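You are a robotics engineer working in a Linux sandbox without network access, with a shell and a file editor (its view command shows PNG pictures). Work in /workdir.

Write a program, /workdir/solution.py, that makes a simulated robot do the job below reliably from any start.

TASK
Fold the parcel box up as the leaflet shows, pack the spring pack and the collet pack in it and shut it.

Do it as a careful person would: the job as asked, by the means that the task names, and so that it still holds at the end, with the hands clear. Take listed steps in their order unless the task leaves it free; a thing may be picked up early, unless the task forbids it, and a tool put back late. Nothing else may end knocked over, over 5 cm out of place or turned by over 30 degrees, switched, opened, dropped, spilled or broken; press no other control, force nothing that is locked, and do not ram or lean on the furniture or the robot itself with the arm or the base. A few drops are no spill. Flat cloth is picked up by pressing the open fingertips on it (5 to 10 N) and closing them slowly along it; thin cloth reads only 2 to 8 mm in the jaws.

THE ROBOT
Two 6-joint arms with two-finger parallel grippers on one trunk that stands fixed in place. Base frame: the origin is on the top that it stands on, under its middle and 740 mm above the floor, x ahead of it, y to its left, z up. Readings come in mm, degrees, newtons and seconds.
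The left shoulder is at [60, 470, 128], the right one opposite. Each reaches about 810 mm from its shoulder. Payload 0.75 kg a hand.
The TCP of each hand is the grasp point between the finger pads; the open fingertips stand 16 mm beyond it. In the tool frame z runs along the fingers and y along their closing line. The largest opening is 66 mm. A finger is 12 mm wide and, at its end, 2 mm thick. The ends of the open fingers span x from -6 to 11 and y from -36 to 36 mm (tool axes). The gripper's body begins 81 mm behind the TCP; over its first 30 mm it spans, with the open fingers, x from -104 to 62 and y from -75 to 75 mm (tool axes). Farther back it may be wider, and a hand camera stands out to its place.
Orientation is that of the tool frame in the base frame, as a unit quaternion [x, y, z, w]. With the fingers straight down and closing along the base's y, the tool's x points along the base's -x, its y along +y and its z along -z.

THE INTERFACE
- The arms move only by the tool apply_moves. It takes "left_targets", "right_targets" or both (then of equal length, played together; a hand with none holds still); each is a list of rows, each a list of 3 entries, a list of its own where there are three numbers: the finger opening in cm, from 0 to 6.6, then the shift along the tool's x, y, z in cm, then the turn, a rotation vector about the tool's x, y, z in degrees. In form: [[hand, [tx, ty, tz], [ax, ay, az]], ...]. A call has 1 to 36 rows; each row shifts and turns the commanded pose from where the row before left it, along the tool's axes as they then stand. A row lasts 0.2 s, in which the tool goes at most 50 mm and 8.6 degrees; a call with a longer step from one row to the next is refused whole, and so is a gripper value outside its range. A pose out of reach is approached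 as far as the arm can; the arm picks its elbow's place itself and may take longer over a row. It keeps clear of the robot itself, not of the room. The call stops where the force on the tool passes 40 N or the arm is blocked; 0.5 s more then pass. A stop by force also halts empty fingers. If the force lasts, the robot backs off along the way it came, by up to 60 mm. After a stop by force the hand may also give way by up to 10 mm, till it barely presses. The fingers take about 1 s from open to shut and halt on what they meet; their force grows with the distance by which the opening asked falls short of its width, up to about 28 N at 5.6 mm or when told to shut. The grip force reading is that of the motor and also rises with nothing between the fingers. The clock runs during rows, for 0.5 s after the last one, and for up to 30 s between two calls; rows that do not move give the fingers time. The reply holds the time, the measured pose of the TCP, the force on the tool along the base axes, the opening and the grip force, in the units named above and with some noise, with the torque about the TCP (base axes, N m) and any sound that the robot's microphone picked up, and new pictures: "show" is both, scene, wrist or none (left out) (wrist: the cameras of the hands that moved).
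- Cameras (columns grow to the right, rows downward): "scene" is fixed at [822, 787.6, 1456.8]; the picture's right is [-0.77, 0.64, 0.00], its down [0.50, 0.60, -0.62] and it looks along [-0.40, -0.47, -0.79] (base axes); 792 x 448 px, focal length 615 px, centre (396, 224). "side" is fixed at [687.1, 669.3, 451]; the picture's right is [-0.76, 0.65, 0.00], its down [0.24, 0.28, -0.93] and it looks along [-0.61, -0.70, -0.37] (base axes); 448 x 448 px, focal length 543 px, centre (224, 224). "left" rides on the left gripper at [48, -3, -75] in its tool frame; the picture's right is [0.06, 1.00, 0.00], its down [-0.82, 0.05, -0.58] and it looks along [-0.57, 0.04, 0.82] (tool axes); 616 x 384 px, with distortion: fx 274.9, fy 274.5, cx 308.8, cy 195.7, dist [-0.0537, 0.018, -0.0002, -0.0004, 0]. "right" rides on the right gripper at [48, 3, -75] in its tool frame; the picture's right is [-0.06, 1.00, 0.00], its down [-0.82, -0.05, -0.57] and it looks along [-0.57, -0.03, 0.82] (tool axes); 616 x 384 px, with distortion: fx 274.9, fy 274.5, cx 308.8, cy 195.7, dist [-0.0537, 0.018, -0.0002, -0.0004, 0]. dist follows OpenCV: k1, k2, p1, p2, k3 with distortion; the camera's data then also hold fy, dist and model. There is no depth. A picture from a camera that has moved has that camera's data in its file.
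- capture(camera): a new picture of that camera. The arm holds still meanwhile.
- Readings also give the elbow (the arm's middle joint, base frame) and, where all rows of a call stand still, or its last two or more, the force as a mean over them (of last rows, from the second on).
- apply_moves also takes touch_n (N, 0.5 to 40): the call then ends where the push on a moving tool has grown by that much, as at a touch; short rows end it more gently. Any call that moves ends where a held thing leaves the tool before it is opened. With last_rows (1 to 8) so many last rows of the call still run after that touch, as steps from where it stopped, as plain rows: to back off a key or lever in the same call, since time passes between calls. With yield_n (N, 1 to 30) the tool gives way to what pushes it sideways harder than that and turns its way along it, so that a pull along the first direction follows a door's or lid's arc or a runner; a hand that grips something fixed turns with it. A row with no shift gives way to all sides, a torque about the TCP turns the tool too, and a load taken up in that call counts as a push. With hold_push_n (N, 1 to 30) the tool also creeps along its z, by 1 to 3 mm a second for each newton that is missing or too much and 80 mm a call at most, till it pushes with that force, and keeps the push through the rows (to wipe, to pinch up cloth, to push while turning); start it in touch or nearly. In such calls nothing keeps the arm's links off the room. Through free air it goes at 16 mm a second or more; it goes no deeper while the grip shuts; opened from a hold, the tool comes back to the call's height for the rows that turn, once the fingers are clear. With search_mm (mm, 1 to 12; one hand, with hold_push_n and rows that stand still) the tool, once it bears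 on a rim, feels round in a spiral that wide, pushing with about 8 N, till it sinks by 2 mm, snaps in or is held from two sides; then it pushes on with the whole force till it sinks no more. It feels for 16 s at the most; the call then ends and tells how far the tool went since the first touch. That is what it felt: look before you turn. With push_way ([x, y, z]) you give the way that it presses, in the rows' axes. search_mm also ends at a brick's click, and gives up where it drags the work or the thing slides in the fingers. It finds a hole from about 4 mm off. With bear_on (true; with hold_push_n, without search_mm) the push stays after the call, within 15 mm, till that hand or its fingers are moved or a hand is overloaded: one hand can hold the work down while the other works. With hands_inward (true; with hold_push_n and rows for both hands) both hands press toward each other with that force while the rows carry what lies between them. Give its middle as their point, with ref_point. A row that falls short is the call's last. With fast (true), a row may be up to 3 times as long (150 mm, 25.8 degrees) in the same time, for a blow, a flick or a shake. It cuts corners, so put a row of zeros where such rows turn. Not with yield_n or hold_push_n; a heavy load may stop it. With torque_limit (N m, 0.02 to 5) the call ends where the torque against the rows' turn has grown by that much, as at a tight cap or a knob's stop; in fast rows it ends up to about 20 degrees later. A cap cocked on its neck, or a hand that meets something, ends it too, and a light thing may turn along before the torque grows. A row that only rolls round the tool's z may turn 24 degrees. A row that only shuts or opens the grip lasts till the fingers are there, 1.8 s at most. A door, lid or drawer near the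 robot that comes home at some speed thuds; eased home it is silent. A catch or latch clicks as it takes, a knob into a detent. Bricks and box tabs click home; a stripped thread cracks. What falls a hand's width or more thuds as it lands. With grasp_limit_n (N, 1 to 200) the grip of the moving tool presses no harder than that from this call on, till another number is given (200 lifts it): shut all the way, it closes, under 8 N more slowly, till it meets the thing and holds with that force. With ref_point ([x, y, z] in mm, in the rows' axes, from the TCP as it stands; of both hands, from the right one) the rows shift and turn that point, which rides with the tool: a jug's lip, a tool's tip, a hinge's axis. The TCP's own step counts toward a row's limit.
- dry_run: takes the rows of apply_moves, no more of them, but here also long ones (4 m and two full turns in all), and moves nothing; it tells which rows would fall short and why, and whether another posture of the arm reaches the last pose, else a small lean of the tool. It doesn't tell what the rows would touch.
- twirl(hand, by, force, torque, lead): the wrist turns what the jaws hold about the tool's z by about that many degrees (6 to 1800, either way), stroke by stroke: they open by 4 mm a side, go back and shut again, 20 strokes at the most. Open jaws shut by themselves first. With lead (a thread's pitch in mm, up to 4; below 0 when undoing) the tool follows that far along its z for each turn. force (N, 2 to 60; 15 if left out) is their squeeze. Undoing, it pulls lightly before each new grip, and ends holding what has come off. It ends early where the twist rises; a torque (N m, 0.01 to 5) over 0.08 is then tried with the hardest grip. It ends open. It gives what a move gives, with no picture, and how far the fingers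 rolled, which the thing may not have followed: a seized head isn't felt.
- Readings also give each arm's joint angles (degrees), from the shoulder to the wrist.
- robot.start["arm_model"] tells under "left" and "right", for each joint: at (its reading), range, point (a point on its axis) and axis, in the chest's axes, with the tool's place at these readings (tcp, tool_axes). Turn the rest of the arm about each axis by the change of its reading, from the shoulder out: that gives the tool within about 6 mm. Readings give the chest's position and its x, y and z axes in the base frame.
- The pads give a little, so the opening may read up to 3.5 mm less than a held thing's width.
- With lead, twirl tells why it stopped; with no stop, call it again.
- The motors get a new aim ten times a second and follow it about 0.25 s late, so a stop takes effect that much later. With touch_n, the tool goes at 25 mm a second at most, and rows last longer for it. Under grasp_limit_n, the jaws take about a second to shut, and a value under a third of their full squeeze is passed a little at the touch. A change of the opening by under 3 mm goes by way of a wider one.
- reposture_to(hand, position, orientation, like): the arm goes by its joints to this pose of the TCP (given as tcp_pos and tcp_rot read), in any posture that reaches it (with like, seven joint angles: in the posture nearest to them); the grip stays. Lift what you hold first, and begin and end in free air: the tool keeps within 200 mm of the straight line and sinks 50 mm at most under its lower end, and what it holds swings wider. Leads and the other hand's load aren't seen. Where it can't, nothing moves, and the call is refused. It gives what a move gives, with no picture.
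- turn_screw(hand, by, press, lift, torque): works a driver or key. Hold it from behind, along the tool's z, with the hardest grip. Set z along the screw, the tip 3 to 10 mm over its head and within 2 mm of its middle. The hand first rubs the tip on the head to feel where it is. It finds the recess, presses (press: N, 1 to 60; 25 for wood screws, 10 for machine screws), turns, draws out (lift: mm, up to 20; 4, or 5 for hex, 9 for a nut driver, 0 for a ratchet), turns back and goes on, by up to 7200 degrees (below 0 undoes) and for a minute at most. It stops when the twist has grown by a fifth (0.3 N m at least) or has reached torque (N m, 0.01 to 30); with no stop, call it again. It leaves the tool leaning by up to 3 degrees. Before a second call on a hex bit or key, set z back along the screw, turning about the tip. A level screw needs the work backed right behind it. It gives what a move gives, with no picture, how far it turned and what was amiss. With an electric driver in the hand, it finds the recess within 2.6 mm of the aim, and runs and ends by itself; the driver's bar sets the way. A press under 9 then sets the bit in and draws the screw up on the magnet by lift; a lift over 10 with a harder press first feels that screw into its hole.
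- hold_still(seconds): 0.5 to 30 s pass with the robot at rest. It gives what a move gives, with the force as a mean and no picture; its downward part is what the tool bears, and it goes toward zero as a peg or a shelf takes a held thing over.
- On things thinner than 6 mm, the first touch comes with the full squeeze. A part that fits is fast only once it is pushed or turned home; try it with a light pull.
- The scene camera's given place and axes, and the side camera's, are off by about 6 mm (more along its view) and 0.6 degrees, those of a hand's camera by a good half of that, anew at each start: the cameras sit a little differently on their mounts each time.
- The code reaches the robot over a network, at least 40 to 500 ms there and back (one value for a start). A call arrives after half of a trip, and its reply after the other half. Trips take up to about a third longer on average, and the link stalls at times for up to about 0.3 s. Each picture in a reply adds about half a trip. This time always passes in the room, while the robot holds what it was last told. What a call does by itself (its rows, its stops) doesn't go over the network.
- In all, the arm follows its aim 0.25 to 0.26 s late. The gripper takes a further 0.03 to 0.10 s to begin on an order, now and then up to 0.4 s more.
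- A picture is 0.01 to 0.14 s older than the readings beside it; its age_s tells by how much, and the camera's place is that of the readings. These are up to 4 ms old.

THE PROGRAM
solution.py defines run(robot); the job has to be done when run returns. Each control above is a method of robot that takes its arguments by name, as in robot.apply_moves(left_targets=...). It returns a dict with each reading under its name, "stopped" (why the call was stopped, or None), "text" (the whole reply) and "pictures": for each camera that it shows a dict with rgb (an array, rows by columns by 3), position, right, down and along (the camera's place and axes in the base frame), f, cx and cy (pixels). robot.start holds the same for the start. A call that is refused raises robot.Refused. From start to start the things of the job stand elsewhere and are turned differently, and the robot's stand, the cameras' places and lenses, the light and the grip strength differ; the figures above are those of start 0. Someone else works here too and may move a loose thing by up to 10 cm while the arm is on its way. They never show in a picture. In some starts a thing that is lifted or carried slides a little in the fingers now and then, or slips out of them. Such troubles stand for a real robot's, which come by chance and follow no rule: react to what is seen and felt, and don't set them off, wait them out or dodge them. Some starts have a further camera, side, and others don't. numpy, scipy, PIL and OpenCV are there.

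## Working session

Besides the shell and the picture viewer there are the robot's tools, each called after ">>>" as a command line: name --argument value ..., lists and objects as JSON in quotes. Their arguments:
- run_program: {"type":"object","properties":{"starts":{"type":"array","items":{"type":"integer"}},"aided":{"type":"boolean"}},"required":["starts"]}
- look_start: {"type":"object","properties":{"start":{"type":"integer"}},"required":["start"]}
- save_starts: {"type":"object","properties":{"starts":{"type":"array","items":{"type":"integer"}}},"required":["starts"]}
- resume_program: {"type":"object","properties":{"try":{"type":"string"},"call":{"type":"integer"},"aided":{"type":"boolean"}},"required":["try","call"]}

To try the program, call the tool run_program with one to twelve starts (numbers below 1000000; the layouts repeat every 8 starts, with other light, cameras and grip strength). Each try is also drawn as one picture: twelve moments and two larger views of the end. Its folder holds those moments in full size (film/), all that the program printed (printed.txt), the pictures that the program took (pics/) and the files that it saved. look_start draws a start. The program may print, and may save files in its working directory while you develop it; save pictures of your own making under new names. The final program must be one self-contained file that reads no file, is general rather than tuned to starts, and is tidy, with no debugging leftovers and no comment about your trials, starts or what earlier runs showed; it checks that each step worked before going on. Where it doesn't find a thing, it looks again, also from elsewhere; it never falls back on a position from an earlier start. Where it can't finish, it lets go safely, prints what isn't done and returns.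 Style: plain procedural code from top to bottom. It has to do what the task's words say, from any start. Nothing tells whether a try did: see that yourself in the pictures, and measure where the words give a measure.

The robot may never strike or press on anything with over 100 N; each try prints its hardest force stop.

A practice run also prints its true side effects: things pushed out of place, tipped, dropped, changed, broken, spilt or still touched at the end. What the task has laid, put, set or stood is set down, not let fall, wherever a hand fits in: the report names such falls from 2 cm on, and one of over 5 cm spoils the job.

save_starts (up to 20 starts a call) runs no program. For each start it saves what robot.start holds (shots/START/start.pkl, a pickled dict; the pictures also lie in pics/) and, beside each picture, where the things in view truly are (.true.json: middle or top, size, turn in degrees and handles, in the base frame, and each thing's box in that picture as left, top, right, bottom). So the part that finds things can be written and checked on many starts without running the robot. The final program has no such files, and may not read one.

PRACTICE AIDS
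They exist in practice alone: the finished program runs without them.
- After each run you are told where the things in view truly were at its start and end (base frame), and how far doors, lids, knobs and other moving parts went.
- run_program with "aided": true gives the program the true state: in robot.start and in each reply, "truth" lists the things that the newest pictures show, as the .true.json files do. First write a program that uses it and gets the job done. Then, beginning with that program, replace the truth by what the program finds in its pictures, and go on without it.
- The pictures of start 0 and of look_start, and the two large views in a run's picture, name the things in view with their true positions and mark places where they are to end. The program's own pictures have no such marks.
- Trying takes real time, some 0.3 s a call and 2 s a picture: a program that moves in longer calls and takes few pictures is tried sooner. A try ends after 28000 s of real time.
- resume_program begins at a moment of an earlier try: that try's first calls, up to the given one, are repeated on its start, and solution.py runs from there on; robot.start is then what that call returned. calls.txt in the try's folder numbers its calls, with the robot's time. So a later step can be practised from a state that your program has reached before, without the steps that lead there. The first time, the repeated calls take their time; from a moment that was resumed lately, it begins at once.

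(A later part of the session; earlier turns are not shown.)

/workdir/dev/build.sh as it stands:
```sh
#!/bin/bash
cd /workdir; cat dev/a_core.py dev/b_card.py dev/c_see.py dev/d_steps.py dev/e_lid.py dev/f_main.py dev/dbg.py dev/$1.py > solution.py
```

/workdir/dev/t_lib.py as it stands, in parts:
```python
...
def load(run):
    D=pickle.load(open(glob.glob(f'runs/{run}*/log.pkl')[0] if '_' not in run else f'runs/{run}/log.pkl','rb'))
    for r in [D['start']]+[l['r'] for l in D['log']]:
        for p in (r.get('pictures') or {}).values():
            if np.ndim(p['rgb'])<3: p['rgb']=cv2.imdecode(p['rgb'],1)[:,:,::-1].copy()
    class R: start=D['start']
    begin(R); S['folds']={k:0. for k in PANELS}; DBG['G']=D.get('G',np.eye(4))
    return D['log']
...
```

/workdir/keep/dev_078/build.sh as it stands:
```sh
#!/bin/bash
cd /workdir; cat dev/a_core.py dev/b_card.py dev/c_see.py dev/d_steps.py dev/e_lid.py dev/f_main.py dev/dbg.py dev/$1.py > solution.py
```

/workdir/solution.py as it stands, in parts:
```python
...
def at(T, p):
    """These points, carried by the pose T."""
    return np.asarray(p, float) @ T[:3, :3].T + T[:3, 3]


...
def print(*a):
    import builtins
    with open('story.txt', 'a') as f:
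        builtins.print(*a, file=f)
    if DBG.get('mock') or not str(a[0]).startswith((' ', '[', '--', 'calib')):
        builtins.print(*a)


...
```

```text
truly, parts that move: parcel box lid flap turns from 90 (shut) to 0 (open) degrees: 0 at the start, -10 to 124 on the way, 89.1 at the end; parcel box inner wall turns from 90 (shut) to 0 (open) degrees: -0 at the start, -0 to 100 on the way, 95 at the end; parcel box left lid wing turns from 90 (shut) to 0 (open) degrees: 0 at the start, 0 to 108.5 on the way, 88 at the end; parcel box left front ear turns from 90 (shut) to 0 (open) degrees: -0 at the start, -1.1 to 139.6 on the way, 89.6 at the end; parcel box lid turns from 90 (shut) to 0 (open) degrees: 0 at the start, -1.5 to 91.2 on the way, 91.2 at the end; parcel box wall top turns from 90 (shut) to 0 (open) degrees: -0 at the start, -0.4 to 96.8 on the way, 84.2 at the end; parcel box front wall turns from 90 (shut) to 0 (open) degrees: -0 at the start, -1.1 to 96.8 on the way, 89.5 at the end; parcel box right lid wing turns from 90 (shut) to 0 (open) degrees: 0 at the start, 0 to 107.7 on the way, 88 at the end
DONE

start 118: the program ran to its end; ended at 1017 s after 368 calls; force stops 0; side effects: none; picture: runs/086_start118/film.png
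truly, at the start (base frame, mm): parcel box middle [201.0, 37.0, 2.0], turned -166.0 degrees; spring pack middle [-2.0, 275.0, 9.0], turned 139.0 degrees; parcel box inside top [202.0, 35.0, 3.0], turned -166.0 degrees; collet pack middle [223.0, 327.0, 9.0], turned 151.0 degrees; parcel box lid flap middle [285.0, -308.0, 2.0], turned to 0.0 degrees (shut 90.0, open 0.0); parcel box left front ear middle [287.0, 184.0, 2.0], turned to -0.0 degrees (shut 90.0, open 0.0); parcel box inner wall middle [158.0, 214.0, 2.0], turned to -0.0 degrees (shut 90.0, open 0.0); parcel box left lid wing middle [364.0, -175.0, 2.0], turned to 0.0 degrees (shut 90.0, open 0.0); parcel box wall top middle [165.0, 186.0, 2.0], turned to -0.0 degrees (shut 90.0, open 0.0); parcel box lid middle [259.0, -197.0, 2.0], turned to 0.0 degrees (shut 90.0, open 0.0); parcel box front wall middle [172.0, 157.0, 2.0], turned to -0.0 degrees (shut 90.0, open 0.0); parcel box right lid wing middle [155.0, -226.0, 2.0], turned to 0.0 degrees (shut 90.0, open 0.0); parcel box left side middle [316.0, 65.0, 2.0], turned to 0.0 degrees (shut 90.0, open 0.0)
truly, at the end (base frame, mm): parcel box middle [235.0, 78.0, 2.0], turned -175.0 degrees; spring pack middle [238.0, 45.0, 12.0], turned -174.0 degrees; parcel box inside top [235.0, 76.0, 3.0], turned -175.0 degrees; collet pack middle [233.0, 112.0, 12.0], turned -175.0 degrees; parcel box wall top middle [226.0, 171.0, 55.0], turned to 84.4 degrees (shut 90.0, open 0.0); parcel box front wall middle [226.0, 174.0, 28.0], turned to 89.5 degrees (shut 90.0, open 0.0); parcel box inner wall middle [227.0, 167.0, 29.0], turned to 94.8 degrees (shut 90.0, open 0.0); parcel box left front ear middle [289.0, 177.0, 28.0], turned to 89.6 degrees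 (shut 90.0, open 0.0); parcel box lid flap middle [227.0, 164.0, 27.0], turned to 89.2 degrees (shut 90.0, open 0.0); parcel box back wall middle [244.0, -18.0, 28.0], turned to 90.5 degrees (shut 90.0, open 0.0); parcel box left back ear middle [306.0, -9.0, 28.0], turned to 90.0 degrees (shut 90.0, open 0.0); parcel box right front ear middle [164.0, 165.0, 28.0], turned to 89.6 degrees (shut 90.0, open 0.0); parcel box right back ear middle [182.0, -21.0, 28.0], turned to 90.0 degrees (shut 90.0, open 0.0); parcel box lid middle [236.0, 73.0, 52.0], turned to 91.1 degrees (shut 90.0, open 0.0); parcel box left lid wing middle [323.0, 85.0, 31.0], turned to 88.0 degrees (shut 90.0, open 0.0); parcel box left side middle [327.0, 87.0, 28.0], turned to 89.4 degrees (shut 90.0, open 0.0)
truly, parts that move: parcel box lid flap turns from 90 (shut) to 0 (open) degrees: 0 at the start, -9.3 to 124.9 on the way, 89.2 at the end; parcel box left front ear turns from 90 (shut) to 0 (open) degrees: -0 at the start, -0.9 to 139.6 on the way, 89.6 at the end; parcel box inner wall turns from 90 (shut) to 0 (open) degrees: -0 at the start, -0 to 100.2 on the way, 94.8 at the end; parcel box left lid wing turns from 90 (shut) to 0 (open) degrees: 0 at the start, 0 to 108.9 on the way, 88 at the end; parcel box wall top turns from 90 (shut) to 0 (open) degrees: -0 at the start, -0.2 to 97.1 on the way, 84.4 at the end; parcel box lid turns from 90 (shut) to 0 (open) degrees: 0 at the start, -1.5 to 91.1 on the way, 91.1 at the end; parcel box front wall turns from 90 (shut) to 0 (open) degrees: -0 at the start, -1.3 to 96.2 on the way, 89.5 at the end; parcel box right lid wing turns from 90 (shut) to 0 (open) degrees: 0 at the start, -0.4 to 107.8 on the way, 88 at the end
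Trouble with packing the spring pack: the spring pack has moved.
DONE

start 119: the program ran to its end; ended at 1083 s after 363 calls; force stops 0; side effects: none; picture: runs/086_start119/film.png
truly, at the start (base frame, mm): parcel box middle [158.0, 7.0, 2.0], turned -3.0 degrees; spring pack middle [270.0, -292.0, 9.0], turned -15.0 degrees; parcel box inside top [158.0, 8.0, 3.0], turned -3.0 degrees; collet pack middle [34.0, -340.0, 9.0], turned 22.0 degrees; parcel box lid flap middle [174.0, 361.0, 2.0], turned to 0.0 degrees (shut 90.0, open 0.0); parcel box right lid wing middle [276.0, 246.0, 2.0], turned to 0.0 degrees (shut 90.0, open 0.0); parcel box lid middle [168.0, 248.0, 2.0], turned to 0.0 degrees (shut 90.0, open 0.0); parcel box right back ear middle [281.0, 124.0, 2.0], turned to 0.0 degrees (shut 90.0, open 0.0); parcel box inner wall middle [150.0, -176.0, 2.0], turned to -0.0 degrees (shut 90.0, open 0.0); parcel box right front ear middle [270.0, -121.0, 2.0], turned to -0.0 degrees (shut 90.0, open 0.0); parcel box left lid wing middle [61.0, 256.0, 2.0], turned to 0.0 degrees (shut 90.0, open 0.0); parcel box wall top middle [151.0, -146.0, 2.0], turned to -0.0 degrees (shut 90.0, open 0.0)
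truly, at the end (base frame, mm): parcel box middle [231.0, -77.0, 2.0], turned -5.0 degrees; spring pack middle [235.0, -42.0, 12.0], turned -5.0 degrees; parcel box inside top [231.0, -75.0, 3.0], turned -5.0 degrees; collet pack middle [228.0, -110.0, 12.0], turned -6.0 degrees; parcel box wall top middle [223.0, -170.0, 55.0], turned to 84.9 degrees (shut 90.0, open 0.0); parcel box front wall middle [222.0, -173.0, 28.0], turned to 89.5 degrees (shut 90.0, open 0.0); parcel box inner wall middle [223.0, -166.0, 29.0], turned to 94.3 degrees (shut 90.0, open 0.0); parcel box right front ear middle [285.0, -175.0, 28.0], turned to 89.6 degrees (shut 90.0, open 0.0); parcel box lid flap middle [223.0, -163.0, 26.0], turned to 88.7 degrees (shut 90.0, open 0.0); parcel box back wall middle [240.0, 19.0, 28.0], turned to 90.4 degrees (shut 90.0, open 0.0); parcel box right back ear middle [302.0, 10.0, 28.0], turned to 90.0 degrees (shut 90.0, open 0.0); parcel box left front ear middle [161.0, -164.0, 28.0], turned to 89.6 degrees (shut 90.0, open 0.0); parcel box left back ear middle [178.0, 22.0, 28.0], turned to 90.0 degrees (shut 90.0, open 0.0); parcel box lid middle [232.0, -72.0, 51.0], turned to 91.6 degrees (shut 90.0, open 0.0); parcel box right lid wing middle [319.0, -83.0, 30.0], turned to 88.0 degrees (shut 90.0, open 0.0); parcel box right side middle [323.0, -85.0, 28.0], turned to 89.4 degrees (shut 90.0, open 0.0)
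truly, parts that move: parcel box lid flap turns from 90 (shut) to 0 (open) degrees: 0 at the start, -10 to 122.8 on the way, 88.7 at the end; parcel box right lid wing turns from 90 (shut) to 0 (open) degrees: 0 at the start, 0 to 108.9 on the way, 88 at the end; parcel box lid turns from 90 (shut) to 0 (open) degrees: 0 at the start, -1.5 to 91.6 on the way, 91.6 at the end; parcel box right back ear turns from 90 (shut) to 0 (open) degrees: 0 at the start, -1.1 to 139.7 on the way, 90 at the end; parcel box inner wall turns from 90 (shut) to 0 (open) degrees: -0 at the start, -0 to 99.9 on the way, 94.3 at the end; parcel box right front ear turns from 90 (shut) to 0 (open) degrees: -0 at the start, -1 to 140.1 on the way, 89.6 at the end; parcel box left lid wing turns from 90 (shut) to 0 (open) degrees: 0 at the start, -0.5 to 108.2 on the way, 88 at the end; parcel box wall top turns from 90 (shut) to 0 (open) degrees: -0 at the start, -0.5 to 97.2 on the way, 84.9 at the end
DONE

start 120: the program ran to its end; ended at 1388 s after 503 calls; force stops 1, the hardest at 54 N; side effects: none; picture: runs/086_start120/film.png
truly, at the start (base frame, mm): parcel box middle [166.0, -2.0, 2.0], turned 174.0 degrees; spring pack middle [79.0, 306.0, 9.0], turned -155.0 degrees; parcel box inside top [165.0, -4.0, 3.0], turned 174.0 degrees; collet pack middle [216.0, 252.0, 9.0], turned 161.0 degrees; parcel box left lid wing middle [249.0, -256.0, 2.0], turned to 0.0 degrees (shut 90.0, open 0.0); parcel box lid flap middle [130.0, -355.0, 2.0], turned to 0.0 degrees (shut 90.0, open 0.0); parcel box lid middle [142.0, -242.0, 2.0], turned to 0.0 degrees (shut 90.0, open 0.0); parcel box left back ear middle [271.0, -136.0, 2.0], turned to 0.0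 degrees (shut 90.0, open 0.0); parcel box inner wall middle [184.0, 180.0, 2.0], turned to -0.0 degrees (shut 90.0, open 0.0)
truly, at the end (base frame, mm): parcel box middle [234.0, 77.0, 2.0], turned -175.0 degrees; spring pack middle [236.0, 44.0, 12.0], turned -176.0 degrees; parcel box inside top [234.0, 75.0, 3.0], turned -175.0 degrees; collet pack middle [231.0, 111.0, 12.0], turned -176.0 degrees; parcel box wall top middle [226.0, 170.0, 55.0], turned to 84.9 degrees (shut 90.0, open 0.0); parcel box front wall middle [226.0, 174.0, 28.0], turned to 89.5 degrees (shut 90.0, open 0.0); parcel box inner wall middle [226.0, 166.0, 29.0], turned to 94.5 degrees (shut 90.0, open 0.0); parcel box left front ear middle [288.0, 175.0, 28.0], turned to 89.6 degrees (shut 90.0, open 0.0); parcel box lid flap middle [227.0, 163.0, 27.0], turned to 88.8 degrees (shut 90.0, open 0.0); parcel box back wall middle [242.0, -19.0, 28.0], turned to 90.4 degrees (shut 90.0, open 0.0); parcel box left back ear middle [304.0, -11.0, 28.0], turned to 90.0 degrees (shut 90.0, open 0.0); parcel box right front ear middle [164.0, 165.0, 28.0], turned to 89.6 degrees (shut 90.0, open 0.0); parcel box right back ear middle [180.0, -21.0, 28.0], turned to 90.0 degrees (shut 90.0, open 0.0); parcel box lid middle [234.0, 72.0, 52.0], turned to 91.2 degrees (shut 90.0, open 0.0); parcel box left lid wing middle [322.0, 83.0, 31.0], turned to 88.0 degrees (shut 90.0, open 0.0); parcel box left side middle [325.0, 85.0, 28.0], turned to 89.4 degrees (shut 90.0, open 0.0)
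truly, parts that move: parcel box left lid wing turns from 90 (shut) to 0 (open) degrees: 0 at the start, 0 to 108.4 on the way, 88 at the end; parcel box lid flap turns from 90 (shut) to 0 (open) degrees: 0 at the start, -9.7 to 123.9 on the way, 88.8 at the end; parcel box lid turns from 90 (shut) to 0 (open) degrees: 0 at the start, -1.4 to 91.2 on the way, 91.2 at the end; parcel box left back ear turns from 90 (shut) to 0 (open) degrees: 0 at the start, -1.1 to 138.8 on the way, 90 at the end; parcel box inner wall turns from 90 (shut) to 0 (open) degrees: -0 at the start, -3.7 to 106.3 on the way, 94.5 at the end; parcel box wall top turns from 90 (shut) to 0 (open) degrees: -0 at the start, -0.4 to 98.3 on the way, 84.9 at the end; parcel box front wall turns from 90 (shut) to 0 (open) degrees: -0 at the start, -0.4 to 97.4 on the way, 89.5 at the end; parcel box right lid wing turns from 90 (shut) to 0 (open) degrees: 0 at the start, -0.2 to 108 on the way, 88 at the end
ASTRAY right (np.float64(6.3415671886773275), np.float64(0.45623887017883646))
ASTRAY right (np.float64(6.593350990606698), np.float64(0.5498119553052536))
Trouble with the inner wall: stopped in row 1 (left hand): the force on the tool passed its limit at 54 N (the readings are from after the stop); the commanded pose is now the measured one.
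Trouble with packing the spring pack: stopped in row 4 (left hand): the force on the tool changed by as much as was asked; the commanded pose now lies on the row's line, as far along as the tool got.
Trouble with packing the spring pack: stopped in row 5 (left hand): the force on the tool changed by as much as was asked; the commanded pose now lies on the row's line, as far along as the tool got.
Trouble with packing the spring pack: stopped in row 4 (left hand): the force on the tool changed by as much as was asked; the commanded pose now lies on the row's line, as far along as the tool got.
Trouble with packing the spring pack: stopped in row 5 (left hand): the force on the tool changed by as much as was asked; the commanded pose now lies on the row's line, as far along as the tool got.
ASTRAY right (np.float64(6.15509606643053), np.float64(0.32010427607725794))
ASTRAY right (np.float64(7.617519808075498), np.float64(0.9077864309734002))
DONE

start 121: the program ran to its end; ended at 1062 s after 390 calls; force stops 0; side effects: none; picture: runs/086_start121/film.png
truly, at the start (base frame, mm): parcel box middle [255.0, -3.0, 2.0], turned -167.0 degrees; spring pack middle [13.0, 286.0, 9.0], turned 165.0 degrees; parcel box inside top [255.0, -5.0, 3.0], turned -167.0 degrees; collet pack middle [231.0, 302.0, 9.0], turned -177.0 degrees; parcel box left side middle [370.0, 24.0, 2.0], turned to 0.0 degrees (shut 90.0, open 0.0); parcel box back wall middle [283.0, -123.0, 2.0], turned to -0.0 degrees (shut 90.0, open 0.0); parcel box front wall middle [226.0, 117.0, 2.0], turned to -0.0 degrees (shut 90.0, open 0.0); parcel box left back ear middle [398.0, -95.0, 2.0], turned to 0.0 degrees (shut 90.0, open 0.0); parcel box right side middle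 [140.0, -31.0, 2.0], turned to 0.0 degrees (shut 90.0, open 0.0); parcel box left front ear middle [341.0, 143.0, 2.0], turned to -0.0 degrees (shut 90.0, open 0.0); parcel box wall top middle [219.0, 146.0, 2.0], turned to -0.0 degrees (shut 90.0, open 0.0); parcel box right back ear middle [168.0, -150.0, 2.0], turned to 0.0 degrees (shut 90.0, open 0.0); parcel box inner wall middle [212.0, 174.0, 2.0], turned to -0.0 degrees (shut 90.0, open 0.0); parcel box right front ear middle [112.0, 89.0, 2.0], turned to -0.0 degrees (shut 90.0, open 0.0); parcel box lid middle [311.0, -238.0, 2.0], turned to 0.0 degrees (shut 90.0, open 0.0); parcel box left lid wing middle [417.0, -216.0, 2.0], turned to 0.0 degrees (shut 90.0, open 0.0)
truly, at the end (base frame, mm): parcel box middle [238.0, 74.0, 2.0], turned -177.0 degrees; spring pack middle [240.0, 42.0, 12.0], turned -176.0 degrees; parcel box inside top [238.0, 73.0, 3.0], turned -177.0 degrees; collet pack middle [237.0, 108.0, 12.0], turned -176.0 degrees; parcel box wall top middle [233.0, 168.0, 55.0], turned to 86.2 degrees (shut 90.0, open 0.0); parcel box front wall middle [233.0, 171.0, 28.0], turned to 89.5 degrees (shut 90.0, open 0.0); parcel box back wall middle [244.0, -22.0, 28.0], turned to 90.5 degrees (shut 90.0, open 0.0); parcel box inner wall middle [233.0, 164.0, 29.0], turned to 93.0 degrees (shut 90.0, open 0.0); parcel box lid flap middle [233.0, 161.0, 29.0], turned to 89.8 degrees (shut 90.0, open 0.0); parcel box left front ear middle [295.0, 171.0, 28.0], turned to 89.6 degrees (shut 90.0, open 0.0); parcel box left back ear middle [306.0, -15.0, 28.0], turned to 90.0 degrees (shut 90.0, open 0.0); parcel box right front ear middle [170.0, 164.0, 28.0], turned to 89.6 degrees (shut 90.0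, open 0.0); parcel box right back ear middle [182.0, -22.0, 28.0], turned to 90.0 degrees (shut 90.0, open 0.0); parcel box lid middle [239.0, 70.0, 53.0], turned to 90.5 degrees (shut 90.0, open 0.0); parcel box left lid wing middle [326.0, 78.0, 32.0], turned to 88.0 degrees (shut 90.0, open 0.0); parcel box left side middle [330.0, 80.0, 28.0], turned to 89.3 degrees (shut 90.0, open 0.0)
truly, parts that move: parcel box left side turns from 90 (shut) to 0 (open) degrees: 0 at the start, 0 to 91.5 on the way, 89.3 at the end; parcel box back wall turns from 90 (shut) to 0 (open) degrees: -0 at the start, -0.6 to 90.5 on the way, 90.5 at the end; parcel box front wall turns from 90 (shut) to 0 (open) degrees: -0 at the start, -0.1 to 94.9 on the way, 89.5 at the end; parcel box left back ear turns from 90 (shut) to 0 (open) degrees: 0 at the start, -1.2 to 139.7 on the way, 90 at the end; parcel box right side turns from 90 (shut) to 0 (open) degrees: 0 at the start, 0 to 91.5 on the way, 89.3 at the end; parcel box left front ear turns from 90 (shut) to 0 (open) degrees: -0 at the start, -1.1 to 139 on the way, 89.6 at the end; parcel box wall top turns from 90 (shut) to 0 (open) degrees: -0 at the start, -0.4 to 97.8 on the way, 86.2 at the end; parcel box right back ear turns from 90 (shut) to 0 (open) degrees: 0 at the start, -1.2 to 142.4 on the way, 90 at the end
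DONE

start 122: the program ran to its end; ended at 1013 s after 372 calls; force stops 0; side effects: none; picture: runs/086_start122/film.png
truly, at the start (base frame, mm): parcel box middle [190.0, -6.0, 2.0], turned 177.0 degrees; spring pack middle [42.0, 240.0, 9.0], turned -176.0 degrees; parcel box inside top [190.0, -8.0, 3.0], turned 177.0 degrees; collet pack middle [198.0, 307.0, 9.0], turned -153.0 degrees; parcel box left lid wing middle [284.0, -257.0, 2.0], turned to 0.0 degrees (shut 90.0, open 0.0); parcel box lid flap middle [170.0, -360.0, 2.0], turned to 0.0 degrees (shut 90.0, open 0.0); parcel box inner wall middle [201.0, 176.0, 2.0], turned to -0.0 degrees (shut 90.0, open 0.0); parcel box lid middle [176.0, -247.0, 2.0], turned to 0.0 degrees (shut 90.0, open 0.0); parcel box wall top middle [199.0, 147.0, 2.0], turned to -0.0 degrees (shut 90.0, open 0.0); parcel box left front ear middle [315.0, 110.0, 2.0], turned to -0.0 degrees (shut 90.0, open 0.0); parcel box front wall middle [197.0, 117.0, 2.0], turned to -0.0 degrees (shut 90.0, open 0.0); parcel box left back ear middle [301.0, -135.0, 2.0], turned to 0.0 degrees (shut 90.0, open 0.0); parcel box right front ear middle [79.0, 123.0, 2.0], turned to -0.0 degrees (shut 90.0, open 0.0); parcel box right lid wing middle [68.0, -244.0, 2.0], turned to 0.0 degrees (shut 90.0, open 0.0)
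truly, at the end (base frame, mm): parcel box middle [228.0, 73.0, 2.0], turned -174.0 degrees; spring pack middle [233.0, 40.0, 12.0], turned -175.0 degrees; parcel box inside top [229.0, 71.0, 3.0], turned -174.0 degrees; collet pack middle [224.0, 106.0, 12.0], turned -174.0 degrees; parcel box wall top middle [219.0, 166.0, 55.0], turned to 85.1 degrees (shut 90.0, open 0.0); parcel box front wall middle [218.0, 169.0, 28.0], turned to 89.5 degrees (shut 90.0, open 0.0); parcel box inner wall middle [219.0, 162.0, 29.0], turned to 94.1 degrees (shut 90.0, open 0.0); parcel box left front ear middle [281.0, 172.0, 28.0], turned to 89.6 degrees (shut 90.0, open 0.0); parcel box lid flap middle [219.0, 159.0, 29.0], turned to 89.7 degrees (shut 90.0, open 0.0); parcel box back wall middle [238.0, -23.0, 28.0], turned to 90.5 degrees (shut 90.0, open 0.0); parcel box left back ear middle [300.0, -13.0, 28.0], turned to 90.0 degrees (shut 90.0, open 0.0); parcel box right front ear middle [157.0, 159.0, 28.0], turned to 89.6 degrees (shut 90.0, open 0.0); parcel box right back ear middle [176.0, -26.0, 28.0], turned to 90.0 degrees (shut 90.0, open 0.0); parcel box lid middle [229.0, 68.0, 53.0], turned to 90.6 degrees (shut 90.0, open 0.0); parcel box left lid wing middle [316.0, 81.0, 32.0], turned to 88.0 degrees (shut 90.0, open 0.0); parcel box left side middle [320.0, 82.0, 28.0], turned to 89.3 degrees (shut 90.0, open 0.0)
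truly, parts that move: parcel box left lid wing turns from 90 (shut) to 0 (open) degrees: 0 at the start, 0 to 108.6 on the way, 88 at the end; parcel box lid flap turns from 90 (shut) to 0 (open) degrees: 0 at the start, -9.6 to 121.7 on the way, 89.7 at the end; parcel box inner wall turns from 90 (shut) to 0 (open) degrees: -0 at the start, -0 to 100.5 on the way, 94.1 at the end; parcel box lid turns from 90 (shut) to 0 (open) degrees: 0 at the start, -1.5 to 90.6 on the way, 90.6 at the end; parcel box wall top turns from 90 (shut) to 0 (open) degrees: -0 at the start, -0.5 to 96.8 on the way, 85.1 at the end; parcel box left front ear turns from 90 (shut) to 0 (open) degrees: -0 at the start, -1.2 to 139.1 on the way, 89.6 at the end; parcel box front wall turns from 90 (shut) to 0 (open) degrees: -0 at the start, -0.6 to 93.5 on the way, 89.5 at the end; parcel box left back ear turns from 90 (shut) to 0 (open) degrees: 0 at the start, -1.4 to 139.7 on the way, 90 at the end
DONE

start 123: the program ran to its end; ended at 972 s after 370 calls; force stops 0; side effects: none; picture: runs/086_start123/film.png
truly, at the start (base frame, mm): parcel box middle [211.0, -2.0, 2.0], turned 173.0 degrees; spring pack middle [67.0, 313.0, 9.0], turned -155.0 degrees; parcel box inside top [210.0, -4.0, 3.0], turned 173.0 degrees; collet pack middle [200.0, 322.0, 9.0], turned -144.0 degrees; parcel box left side middle [328.0, -17.0, 2.0], turned to 0.0 degrees (shut 90.0, open 0.0); parcel box left front ear middle [343.0, 105.0, 2.0], turned to -0.0 degrees (shut 90.0, open 0.0); parcel box left back ear middle [312.0, -138.0, 2.0], turned to 0.0 degrees (shut 90.0, open 0.0); parcel box front wall middle [226.0, 120.0, 2.0], turned to -0.0 degrees (shut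 90.0, open 0.0); parcel box back wall middle [195.0, -124.0, 2.0], turned to -0.0 degrees (shut 90.0, open 0.0); parcel box wall top middle [230.0, 150.0, 2.0], turned to -0.0 degrees (shut 90.0, open 0.0); parcel box inner wall middle [234.0, 179.0, 2.0], turned to -0.0 degrees (shut 90.0, open 0.0); parcel box right side middle [93.0, 13.0, 2.0], turned to 0.0 degrees (shut 90.0, open 0.0); parcel box right front ear middle [109.0, 134.0, 2.0], turned to -0.0 degrees (shut 90.0, open 0.0); parcel box right back ear middle [78.0, -109.0, 2.0], turned to 0.0 degrees (shut 90.0, open 0.0); parcel box left lid wing middle [287.0, -258.0, 2.0], turned to 0.0 degrees (shut 90.0, open 0.0); parcel box lid middle [180.0, -241.0, 2.0], turned to 0.0 degrees (shut 90.0, open 0.0)
truly, at the end (base frame, mm): parcel box middle [242.0, 75.0, 2.0], turned -176.0 degrees; spring pack middle [246.0, 40.0, 12.0], turned -176.0 degrees; parcel box inside top [242.0, 73.0, 3.0], turned -176.0 degrees; collet pack middle [242.0, 108.0, 12.0], turned -174.0 degrees; parcel box wall top middle [235.0, 168.0, 55.0], turned to 82.7 degrees (shut 90.0, open 0.0); parcel box front wall middle [235.0, 171.0, 28.0], turned to 89.5 degrees (shut 90.0, open 0.0); parcel box inner wall middle [235.0, 164.0, 29.0], turned to 96.4 degrees (shut 90.0, open 0.0); parcel box lid flap middle [235.0, 161.0, 29.0], turned to 89.7 degrees (shut 90.0, open 0.0); parcel box left front ear middle [297.0, 173.0, 28.0], turned to 89.6 degrees (shut 90.0, open 0.0); parcel box back wall middle [250.0, -21.0, 28.0], turned to 90.5 degrees (shut 90.0, open 0.0); parcel box left back ear middle [312.0, -13.0, 28.0], turned to 90.0 degrees (shut 90.0, open 0.0); parcel box right front ear middle [173.0, 163.0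, 28.0], turned to 89.6 degrees (shut 90.0, open 0.0); parcel box right back ear middle [187.0, -23.0, 28.0], turned to 90.0 degrees (shut 90.0, open 0.0); parcel box lid middle [242.0, 70.0, 53.0], turned to 90.6 degrees (shut 90.0, open 0.0); parcel box left lid wing middle [330.0, 80.0, 32.0], turned to 88.0 degrees (shut 90.0, open 0.0); parcel box left side middle [334.0, 82.0, 28.0], turned to 89.3 degrees (shut 90.0, open 0.0)
truly, parts that move: parcel box left side turns from 90 (shut) to 0 (open) degrees: 0 at the start, 0 to 91.5 on the way, 89.3 at the end; parcel box left front ear turns from 90 (shut) to 0 (open) degrees: -0 at the start, -0.9 to 139.8 on the way, 89.6 at the end; parcel box left back ear turns from 90 (shut) to 0 (open) degrees: 0 at the start, -1 to 139.7 on the way, 90 at the end; parcel box front wall turns from 90 (shut) to 0 (open) degrees: -0 at the start, -0.1 to 95 on the way, 89.5 at the end; parcel box back wall turns from 90 (shut) to 0 (open) degrees: -0 at the start, -0.7 to 90.5 on the way, 90.5 at the end; parcel box wall top turns from 90 (shut) to 0 (open) degrees: -0 at the start, -0.4 to 97.1 on the way, 82.7 at the end; parcel box inner wall turns from 90 (shut) to 0 (open) degrees: -0 at the start, -0 to 110.5 on the way, 96.4 at the end; parcel box right side turns from 90 (shut) to 0 (open) degrees: 0 at the start, 0 to 91.5 on the way, 89.3 at the end
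DONE
```

```bash
cd /workdir; cp keep/final_079.py solution.py; sed -n '/^-- 7 /,/^-- 10 /p;/^-- 14 /,/^-- 15 /p' runs/086_start120/story.txt | cut -c1-165 | grep -v "clear 0.0\|^ STOP"; sed -n '/^def roll_front/,/^def lock_tabs/p' dev/d_steps.py; sed -n '/^def carry_pack/,/^def put_pack/p' dev/e_lid.py
```

```text
-- 7 the front wall 143
ASTRAY right (np.float64(6.593350990606698), np.float64(0.5498119553052536))
  [149] pushed [-0.2 -0.2 -0.1]  s-=66 top=69
[153] t=446 look q0.48 [215.2 -21.5] err[ 0.2 -0.5  0.1] moved[-0.   0.3 -0.1] front:-0/0 top:52/53 | top=53
  [159] pushed [-0.   0.1 -0.1]  e++=118 e-+=118 front=97 top=48
[163] t=478 look q0.48 [215.9 -21.8] err[ 0.9 -0.5 -0.1] moved[-0.2  0.2 -0.1] front:48/49 top:51/54 | e++=74 e-+=74 front=49 top=54
-- 8 the inner wall 163
  [169] roof [-0.7  0.3  0.1]  e++=134 e-+=134 front=91 inner=6 s+=78 s-=77 top=76
  [175] side [-0.7  1.1  0.1]  e++=137 e-+=90 inner=2 s+=81 s-=92 top=83
      r at[-91.5 -39.9  27.4] off[-4.8 -0.4  0.7] F[-6.6 -7.8  3.1] g3.5
  [182] side [-2.1  0.4 -0.5]  e++=90 inner=-0 s+=92 top=90
      r at[ 89.1 -41.1  26.2] off[ 2.3 -1.6 -0.5] F[ 8.2  7.  -3.5] g3.8
  [188] held [-1.5  0.7 -0.2]  front=88 top=92
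  [190] astride [-1.5  0.7 -0.2]  e++=134 e-+=132 inner=-4 s+=86 s-=87
  [192] rolled [-1.5  0.7 -0.2]  e++=141 e-+=140 front=91 s+=92 s-=91
Trouble with the inner wall: stopped in row 1 (left hand): the force on the tool passed its limit at 54 N (the readings are from after the stop); the commanded pose 
    in roll_front:988 move:293 play:252
[204] t=574 look q0.49 [213.8 -22.5] err[-0.4 -0.5 -0.1] moved[-1.6 -0.2 -0.2] front:49/49 top:72/70 inner:1/1 s+:69 e++:70/83 s-:70 e-+:74/81 | e++=83 e-+=81 front=
  [210] roof [0.5 0.4 0.1]  e++=136 e-+=137 front=92 inner=4 s+=80 s-=80 top=78
  [216] side [0.7 0.2 0.1]  e-+=90 s-=92 top=81
      r at[-90.1 -40.   26.4] off[-3.3 -0.5 -0.3] F[-7.  -7.1  1.2] g3.4
  [223] side [-0.3 -0.2 -0.3]  e++=90 s+=92
      r at[ 91.1 -41.4  27.8] off[ 4.4 -1.9  1.2] F[ 7.8  6.4 -2.6] g3.5
  [229] held [-0.3  0.2  0.1]  top=84
  [231] astride [-0.3  0.2  0.1]  front=87 inner=7 top=95
  [234] rolled [-0.3 -0.8  0.1]  inner=57
  [237] pinched [-0.3 -0.8  0.1]  inner=65
      l at[ 0.9 86.4 17. ] off[-2.1 -6.6  2.9] F[-2.3 -0.   2. ] g21.7
  [239] rock10 [-0.3 -0.8  0.1]  front=90 inner=106 s+=88 s-=88 top=69
      l at[ 0.7 90.8 19.3] off[-2.3 -2.2  5.3] F[-3.2  8.7  5.5] g14.8
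  [241] rock12 [-0.1 -1.2 -0.2]  inner=100 top=80 heard: click, click
      l at[ 1.5 93.7 16.9] off[-1.5  0.7  2.9] F[-4.1 12.1  2.4] g11.0
[247] t=674 look q0.51 [213.7 -23.9] err[-0.2 -0.2  0.1] moved[ 0.1 -1.2 -0.2] front:90/90 top:84/80 inner:95/99 s+:89 e++:89/90 s-:89 e-+:89/90 |
-- 9 the tabs 247
[249] t=678 look q0.51 [213.8 -23.9] err[-0.2 -0.3  0.1] moved[ 0.2  0.2 -0.1] |
-- 10 the back wall 249
-- 14 packing the spring pack 321
  [326] spring clear 1.08 [ 80.2 304.5   0. ] 25 (array([ 81. , 305.6,   9. ]), -155.0, 0)
[333] t=949 look q0.48 [232.6  61.4] err[ 0.2 -0.8 -0.1] moved[-0.   0.8  0.1] |
  [338] spring clear 1.13 [173.9 325.7   0. ] 23 (array([174.2, 325.7,   9. ]), -156.0, 0)
[345] t=984 look q0.48 [232.3  61.3] err[-0.1 -0.9 -0. ] moved[-0.2  0.8  0.1] |
  [350] spring clear 1.13 [194.6 301.    0. ] 25 (array([195. , 301.5,   9. ]), -156.0, 0)
  [352] spring clear 1.22 [193.5 300.5   0. ] 25 (array([195. , 301.5,   9. ]), -156.0, 0)
Trouble with packing the spring pack: stopped in row 4 (left hand): the force on the tool changed by as much as was asked; the commanded pose now lies on the row's l
    in fill_box:1292 put_pack:1281 carry_pack:1255 move:293 play:252
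[364] t=1032 look q0.48 [232.7  61.4] err[ 0.3 -0.7 -0.1] moved[0.1 0.9 0. ] |
  [369] spring clear 1.13 [193.8 301.    0. ] 25 (array([195. , 301.5,   9. ]), -156.0, 0)
  [371] spring clear 1.20 [193.8 301.    0. ] 25 (array([195. , 301.5,   9. ]), -156.0, 0)
Trouble with packing the spring pack: stopped in row 5 (left hand): the force on the tool changed by as much as was asked; the commanded pose now lies on the row's l
    in fill_box:1292 put_pack:1281 carry_pack:1255 move:293 play:252
[383] t=1081 look q0.48 [232.4  61.3] err[ 0.  -0.9 -0.1] moved[-0.3  0.7  0.1] |
  [388] spring clear 1.05 [194.4 302.    0. ] 23 (array([195. , 301.5,   9. ]), -156.0, 0)
  [390] spring clear 1.00 [192.6 299.8   0. ] 23 (array([195. , 301.5,   9. ]), -156.0, 0)
Trouble with packing the spring pack: stopped in row 4 (left hand): the force on the tool changed by as much as was asked; the commanded pose now lies on the row's l
    in fill_box:1292 put_pack:1281 carry_pack:1255 move:293 play:252
[402] t=1128 look q0.48 [232.4  61.5] err[-0.1 -0.6 -0.1] moved[-0.   0.9  0.1] |
  [407] spring clear 1.13 [193.5 301.2   0. ] 25 (array([195. , 301.5,   9. ]), -156.0, 0)
  [409] spring clear 1.18 [193.5 301.2   0. ] 25 (array([195. , 301.5,   9. ]), -156.0, 0)
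Trouble with packing the spring pack: stopped in row 5 (left hand): the force on the tool changed by as much as was asked; the commanded pose now lies on the row's l
    in fill_box:1292 put_pack:1281 carry_pack:1255 move:293 play:252
[421] t=1176 look q0.47 [232.6  61.5] err[ 0.2 -0.6 -0.1] moved[0.1 0.6 0.1] |
ASTRAY right (np.float64(6.15509606643053), np.float64(0.32010427607725794))
  [426] spring clear 1.15 [193.8 301.2   0. ] 25 (array([195. , 301.5,   9. ]), -156.0, 0)
  [428] spring clear 1.20 [193.8 301.2   0. ] 25 (array([195. , 301.5,   9. ]), -156.0, 0)
      l at[-42.5 240.5   2.9] off[-0.   0.6 -0.1] F[ 0.9 -1.7 11.5] g44.5
  [438] spring clear 0.99 [230.5  28.6   3. ] 178 (array([230.4,  29.2,  12. ]), 178.0, 0)
[440] t=1224 look q0.48 [232.6  61.4] err[ 0.2 -0.7 -0.1] moved[-0.2  0.6  0.1] |
-- 15 packing the collet pack 440
def roll_front():
    """Stand the front wall up, roll the inner wall over the ears and rock it till its tabs click into their slots."""
    h, other = S['F'], S['K']
    front, top = S['folds']['front'], S['folds']['top'] + S['folds']['inner']

    def roof(front, top, above=0, force=0):
        inner, slope = at(panel_pose('top', dict(front=front, top=top)), [0, 197.6, 0])[1:], np.radians(max(135, front + top))
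        T, gap = two_tips(inner - 44 * np.array([np.cos(slope), np.sin(slope)]), inner)
        return pressed(h, T @ mat([0, 0, -above]), -force * tilted([0, 1, 0], 90 - front), (3, 22, 16)), gap

    def straddle(outer, angle):
        T, gap = two_tips(outer, on_panel('inner', dict(front=90, top=90, inner=angle), 0, 42, -1)[0][1:])
        return pressed(h, T, -6 * tilted([0, 1, 0], angle)), gap

    hold, S['clicks'] = holding_pose(other, 0, -70, 34), 0
    hover(F=roof(front, top, 50), K=(raised(hold, 90), 0))
    hold_down(other, hold)
    move({h: [roof(front, top, 10)]}, free=[h])
    move({h: [roof(front + t * (84 - front), top + t * (91 - top), 0, 4 + 16 * t * t) for t in np.linspace(0, 1, 9)]}, step=5, turn=3)
    snap('roof')
    mock_folds(front=90, top=85)  # DEBUG
    move({other: [(hold, 0), (raised(hold, 110), 0)]})
    for s in (-1, 1):
        stand_side(s)
    hover(K=(raised(hold, 90), 0))
    hold_down(other, hold)
    snap('held')
    move({h: [straddle((98, 60), 4), straddle((109, 58), 6), straddle((108, 36), 6), straddle((101, 16), 8)]}, step=5, turn=4)
    snap('astride')
    move({h: [straddle((99, 15), angle) for angle in (20, 35, 50, 65)]}, step=4, turn=3, rest=2)
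    snap('rolled')
    move({h: [(front_pinch(), None)]}, step=2, turn=3, rest=2)
    move({h: [(None, 0)]}, rest=6)
    snap('pinched'); where(h)
    rock_home()
    lift_off(other, hold)


def rock_home():
    """Rock the pinched front wall till its tabs have clicked into their slots, and let it go."""
    h = S['F']
    for lean in (10, 12, 14):
        if S['clicks'] < 2:
            move({h: [(front_pinch(t), 0) for t in (lean, lean, lean, 1 - lean)]}, turn=2, rest=3)
            snap(f'rock{lean}'); where(h)
    move({h: [(front_pinch(), 0)]}, turn=2)
    release_front()


def lock_tabs():
def carry_pack(name, P):
    """Take a pack up and set it down in the free half of the box; give its place there."""
    h = S['F']
    move({h: [over_pack(P, 25)]}, free=[h])
    P, before = see_pack(glance([h])[0], name, P), P
    if P is None or apart(P, before)[0] > 6:
        raise Mishap(f'the {name} pack has moved')
    taken = any(at(inv(S['box']), Q[:3, 3])[1] < 0 for Q in S['packed'].values())
    place = mat(at(S['box'], [0, 33 if taken else -33, 3]), frame(UP, S['box'][:3, 0]))
    grasp, put = pack_grasp(P), pack_grasp(place)
    move({h: [(raised(grasp, 22), 60)]}, step=10)
    move({h: [(grasp, 60)]}, step=5, touch_n=22)
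    move({h: [(None, 0)]}, rest=3)
    where(h)
    check_grip(h, 40, 48)
    gate = put if in_box(P) else tool([0, 135, 6], -UP, [-1, 0, 0], (3, 0, 16))
    fault(h, grasp, gate, put)  # DEBUG
    move({h: [(raised(T, 75), 0) for T in (grasp, gate, put)]})
    check_grip(h, 40, 48)
    move({h: [(raised(put, 26), 0)]}, free=[h])
    move({h: [(put, 0)]}, step=5)
    check_grip(h, 40, 48)
    move({h: [(None, 54)]}, rest=3)
    move({h: [(raised(put, 85), 54)]})
    return place


def put_pack(name):
```

```bash
cd /workdir; dev/build.sh exp10; cat > dev/t_120.py <<'E'
import sys; sys.path.insert(0,'dev')
from t_lib import *
L=load('086_start120'); h='left'
for rng in (range(350,356),range(371,374),range(390,393),range(409,412),range(428,432)):
    for i in rng:
        l=L[i]; r=l['r']
        print(i,r.get('t'),'tip',at(l[h]['true'],[3,0,16]).round(1),'aim',at(l[h]['aim'],[3,0,16]).round(1),r.get(h+'_wrist_force'),r.get(h+'_grip_width'),(r.get('stopped') or '')[:20])
# force change over the last descent in all logged runs
import glob,pickle
out=[]
for f in sorted(glob.glob('runs/086_*/log.pkl')+glob.glob('runs/078_*/log.pkl')):
    L=pickle.load(open(f,'rb'))['log']; h='left' if L[-1]['box'][1,1]>0 else 'right'
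    for a,b,c in zip(L,L[1:],L[2:]):
        ga,gb,gc=(x['r'].get(h+'_grip_width') or 0 for x in (a,b,c))
        if 59<ga<61 and 59<gb<61 and 40<gc<48:
            d=np.array(b['r'][h+'_wrist_force'])-a['r'][h+'_wrist_force']
            out.append(f"{f[14:-8]}:{at(b[h]['true'],[3,0,16])[2]:.0f}/{b['r'][h+'_wrist_force'][2]:.0f}")
print('x',*out)
E
python3 dev/t_120.py; cp keep/final_079.py solution.py
```

```text
350 1003.9 tip [169.5 288.2  27.9] aim [170.1 289.6  28. ] [-0.8, -0.9, 4.4] 65.4 
351 1004.9 tip [169.5 288.5  27.7] aim [170.1 289.6  28. ] [-0.8, -0.3, 5.1] 65.4 
352 1007.3 tip [194.1 298.9  23.6] aim [193.5 300.5  25. ] [-2.5, 3.1, 1.2] 59.6 
353 1009.2 tip [195.8 297.1  17.3] aim [193.5 300.5   3. ] [1.3, -0.6, 0.7] 59.6 stopped in row 4 (le
354 1010.8 tip [195.7 297.3  17.5] aim [195.8 297.1  17.3] [0.7, -1.4, -0.5] 59.5 
355 1012.3 tip [195.6 297.4  17.6] aim [195.8 297.1  17.3] [0.9, -0.7, -0.6] 59.6 
371 1055.6 tip [191.9 300.9  26.1] aim [193.8 301.   25. ] [-4.4, 4.1, 1.1] 59.8 
372 1057.5 tip [193.4 299.4  17.4] aim [193.8 301.    3. ] [-0.5, 1.1, 7.3] 59.3 stopped in row 5 (le
373 1059.1 tip [193.5 299.2  17.5] aim [193.4 299.4  17.4] [-1.0, 2.9, 4.3] 59.3 
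390 1103.6 tip [193.7 300.9  25.5] aim [192.6 299.8  25. ] [-5.1, 5.7, 0.6] 59.5 
391 1105.5 tip [194.4 300.3  17.6] aim [192.6 299.8   3. ] [-0.6, 2.4, 6.2] 58.9 stopped in row 4 (le
392 1107.1 tip [194.5 300.2  17.7] aim [194.4 300.3  17.6] [-0.3, 2.4, 1.7] 59.3 
409 1150.9 tip [194.2 299.9  24.7] aim [193.5 301.2  25. ] [-2.1, 1.6, 1.0] 59.4 
410 1152.9 tip [195.4 298.4  17. ] aim [193.5 301.2   3. ] [0.5, 2.6, 6.6] 59.4 stopped in row 5 (le
411 1154.5 tip [195.5 298.3  17.2] aim [195.4 298.4  17. ] [1.7, -0.1, 3.3] 59.0 
428 1198.6 tip [193.  301.1  25.2] aim [193.8 301.2  25. ] [-5.6, 3.9, 0.7] 59.7 
429 1200.8 tip [195.  300.6   5.7] aim [193.8 301.2   3. ] [-1.1, 3.1, 14.2] 58.8 
430 1202.6 tip [193.8 301.8   2.9] aim [193.8 301.2   3. ] [0.9, -1.7, 11.5] 44.5 
431 1206.8 tip [231.2  28.5  78.2] aim [231.8  28.5  81. ] [-2.3, 9.0, -2.6] 44.4 
x 70:2/4 70:4/5 72:4/4 72:3/5 73:4/4 73:4/5 74:3/5 74:3/4 76:3/3 76:3/4 77:3/5 77:2/5 78:3/4 78:4/4 79:3/4 79:4/5 80:5/5 80:4/5 81:3/5 81:3/4 112:3/5 112:2/4 113:4/4 113:4/4 114:0/4 114:3/4 114:2/4 115:3/4 115:4/5 116:2/4 116:2/4 117:3/5 117:3/4 118:2/4 118:4/4 119:2/3 119:1/4 120:3/4 121:4/5 121:5/4 122:2/4 122:3/5 123:3/4 123:3/4
```

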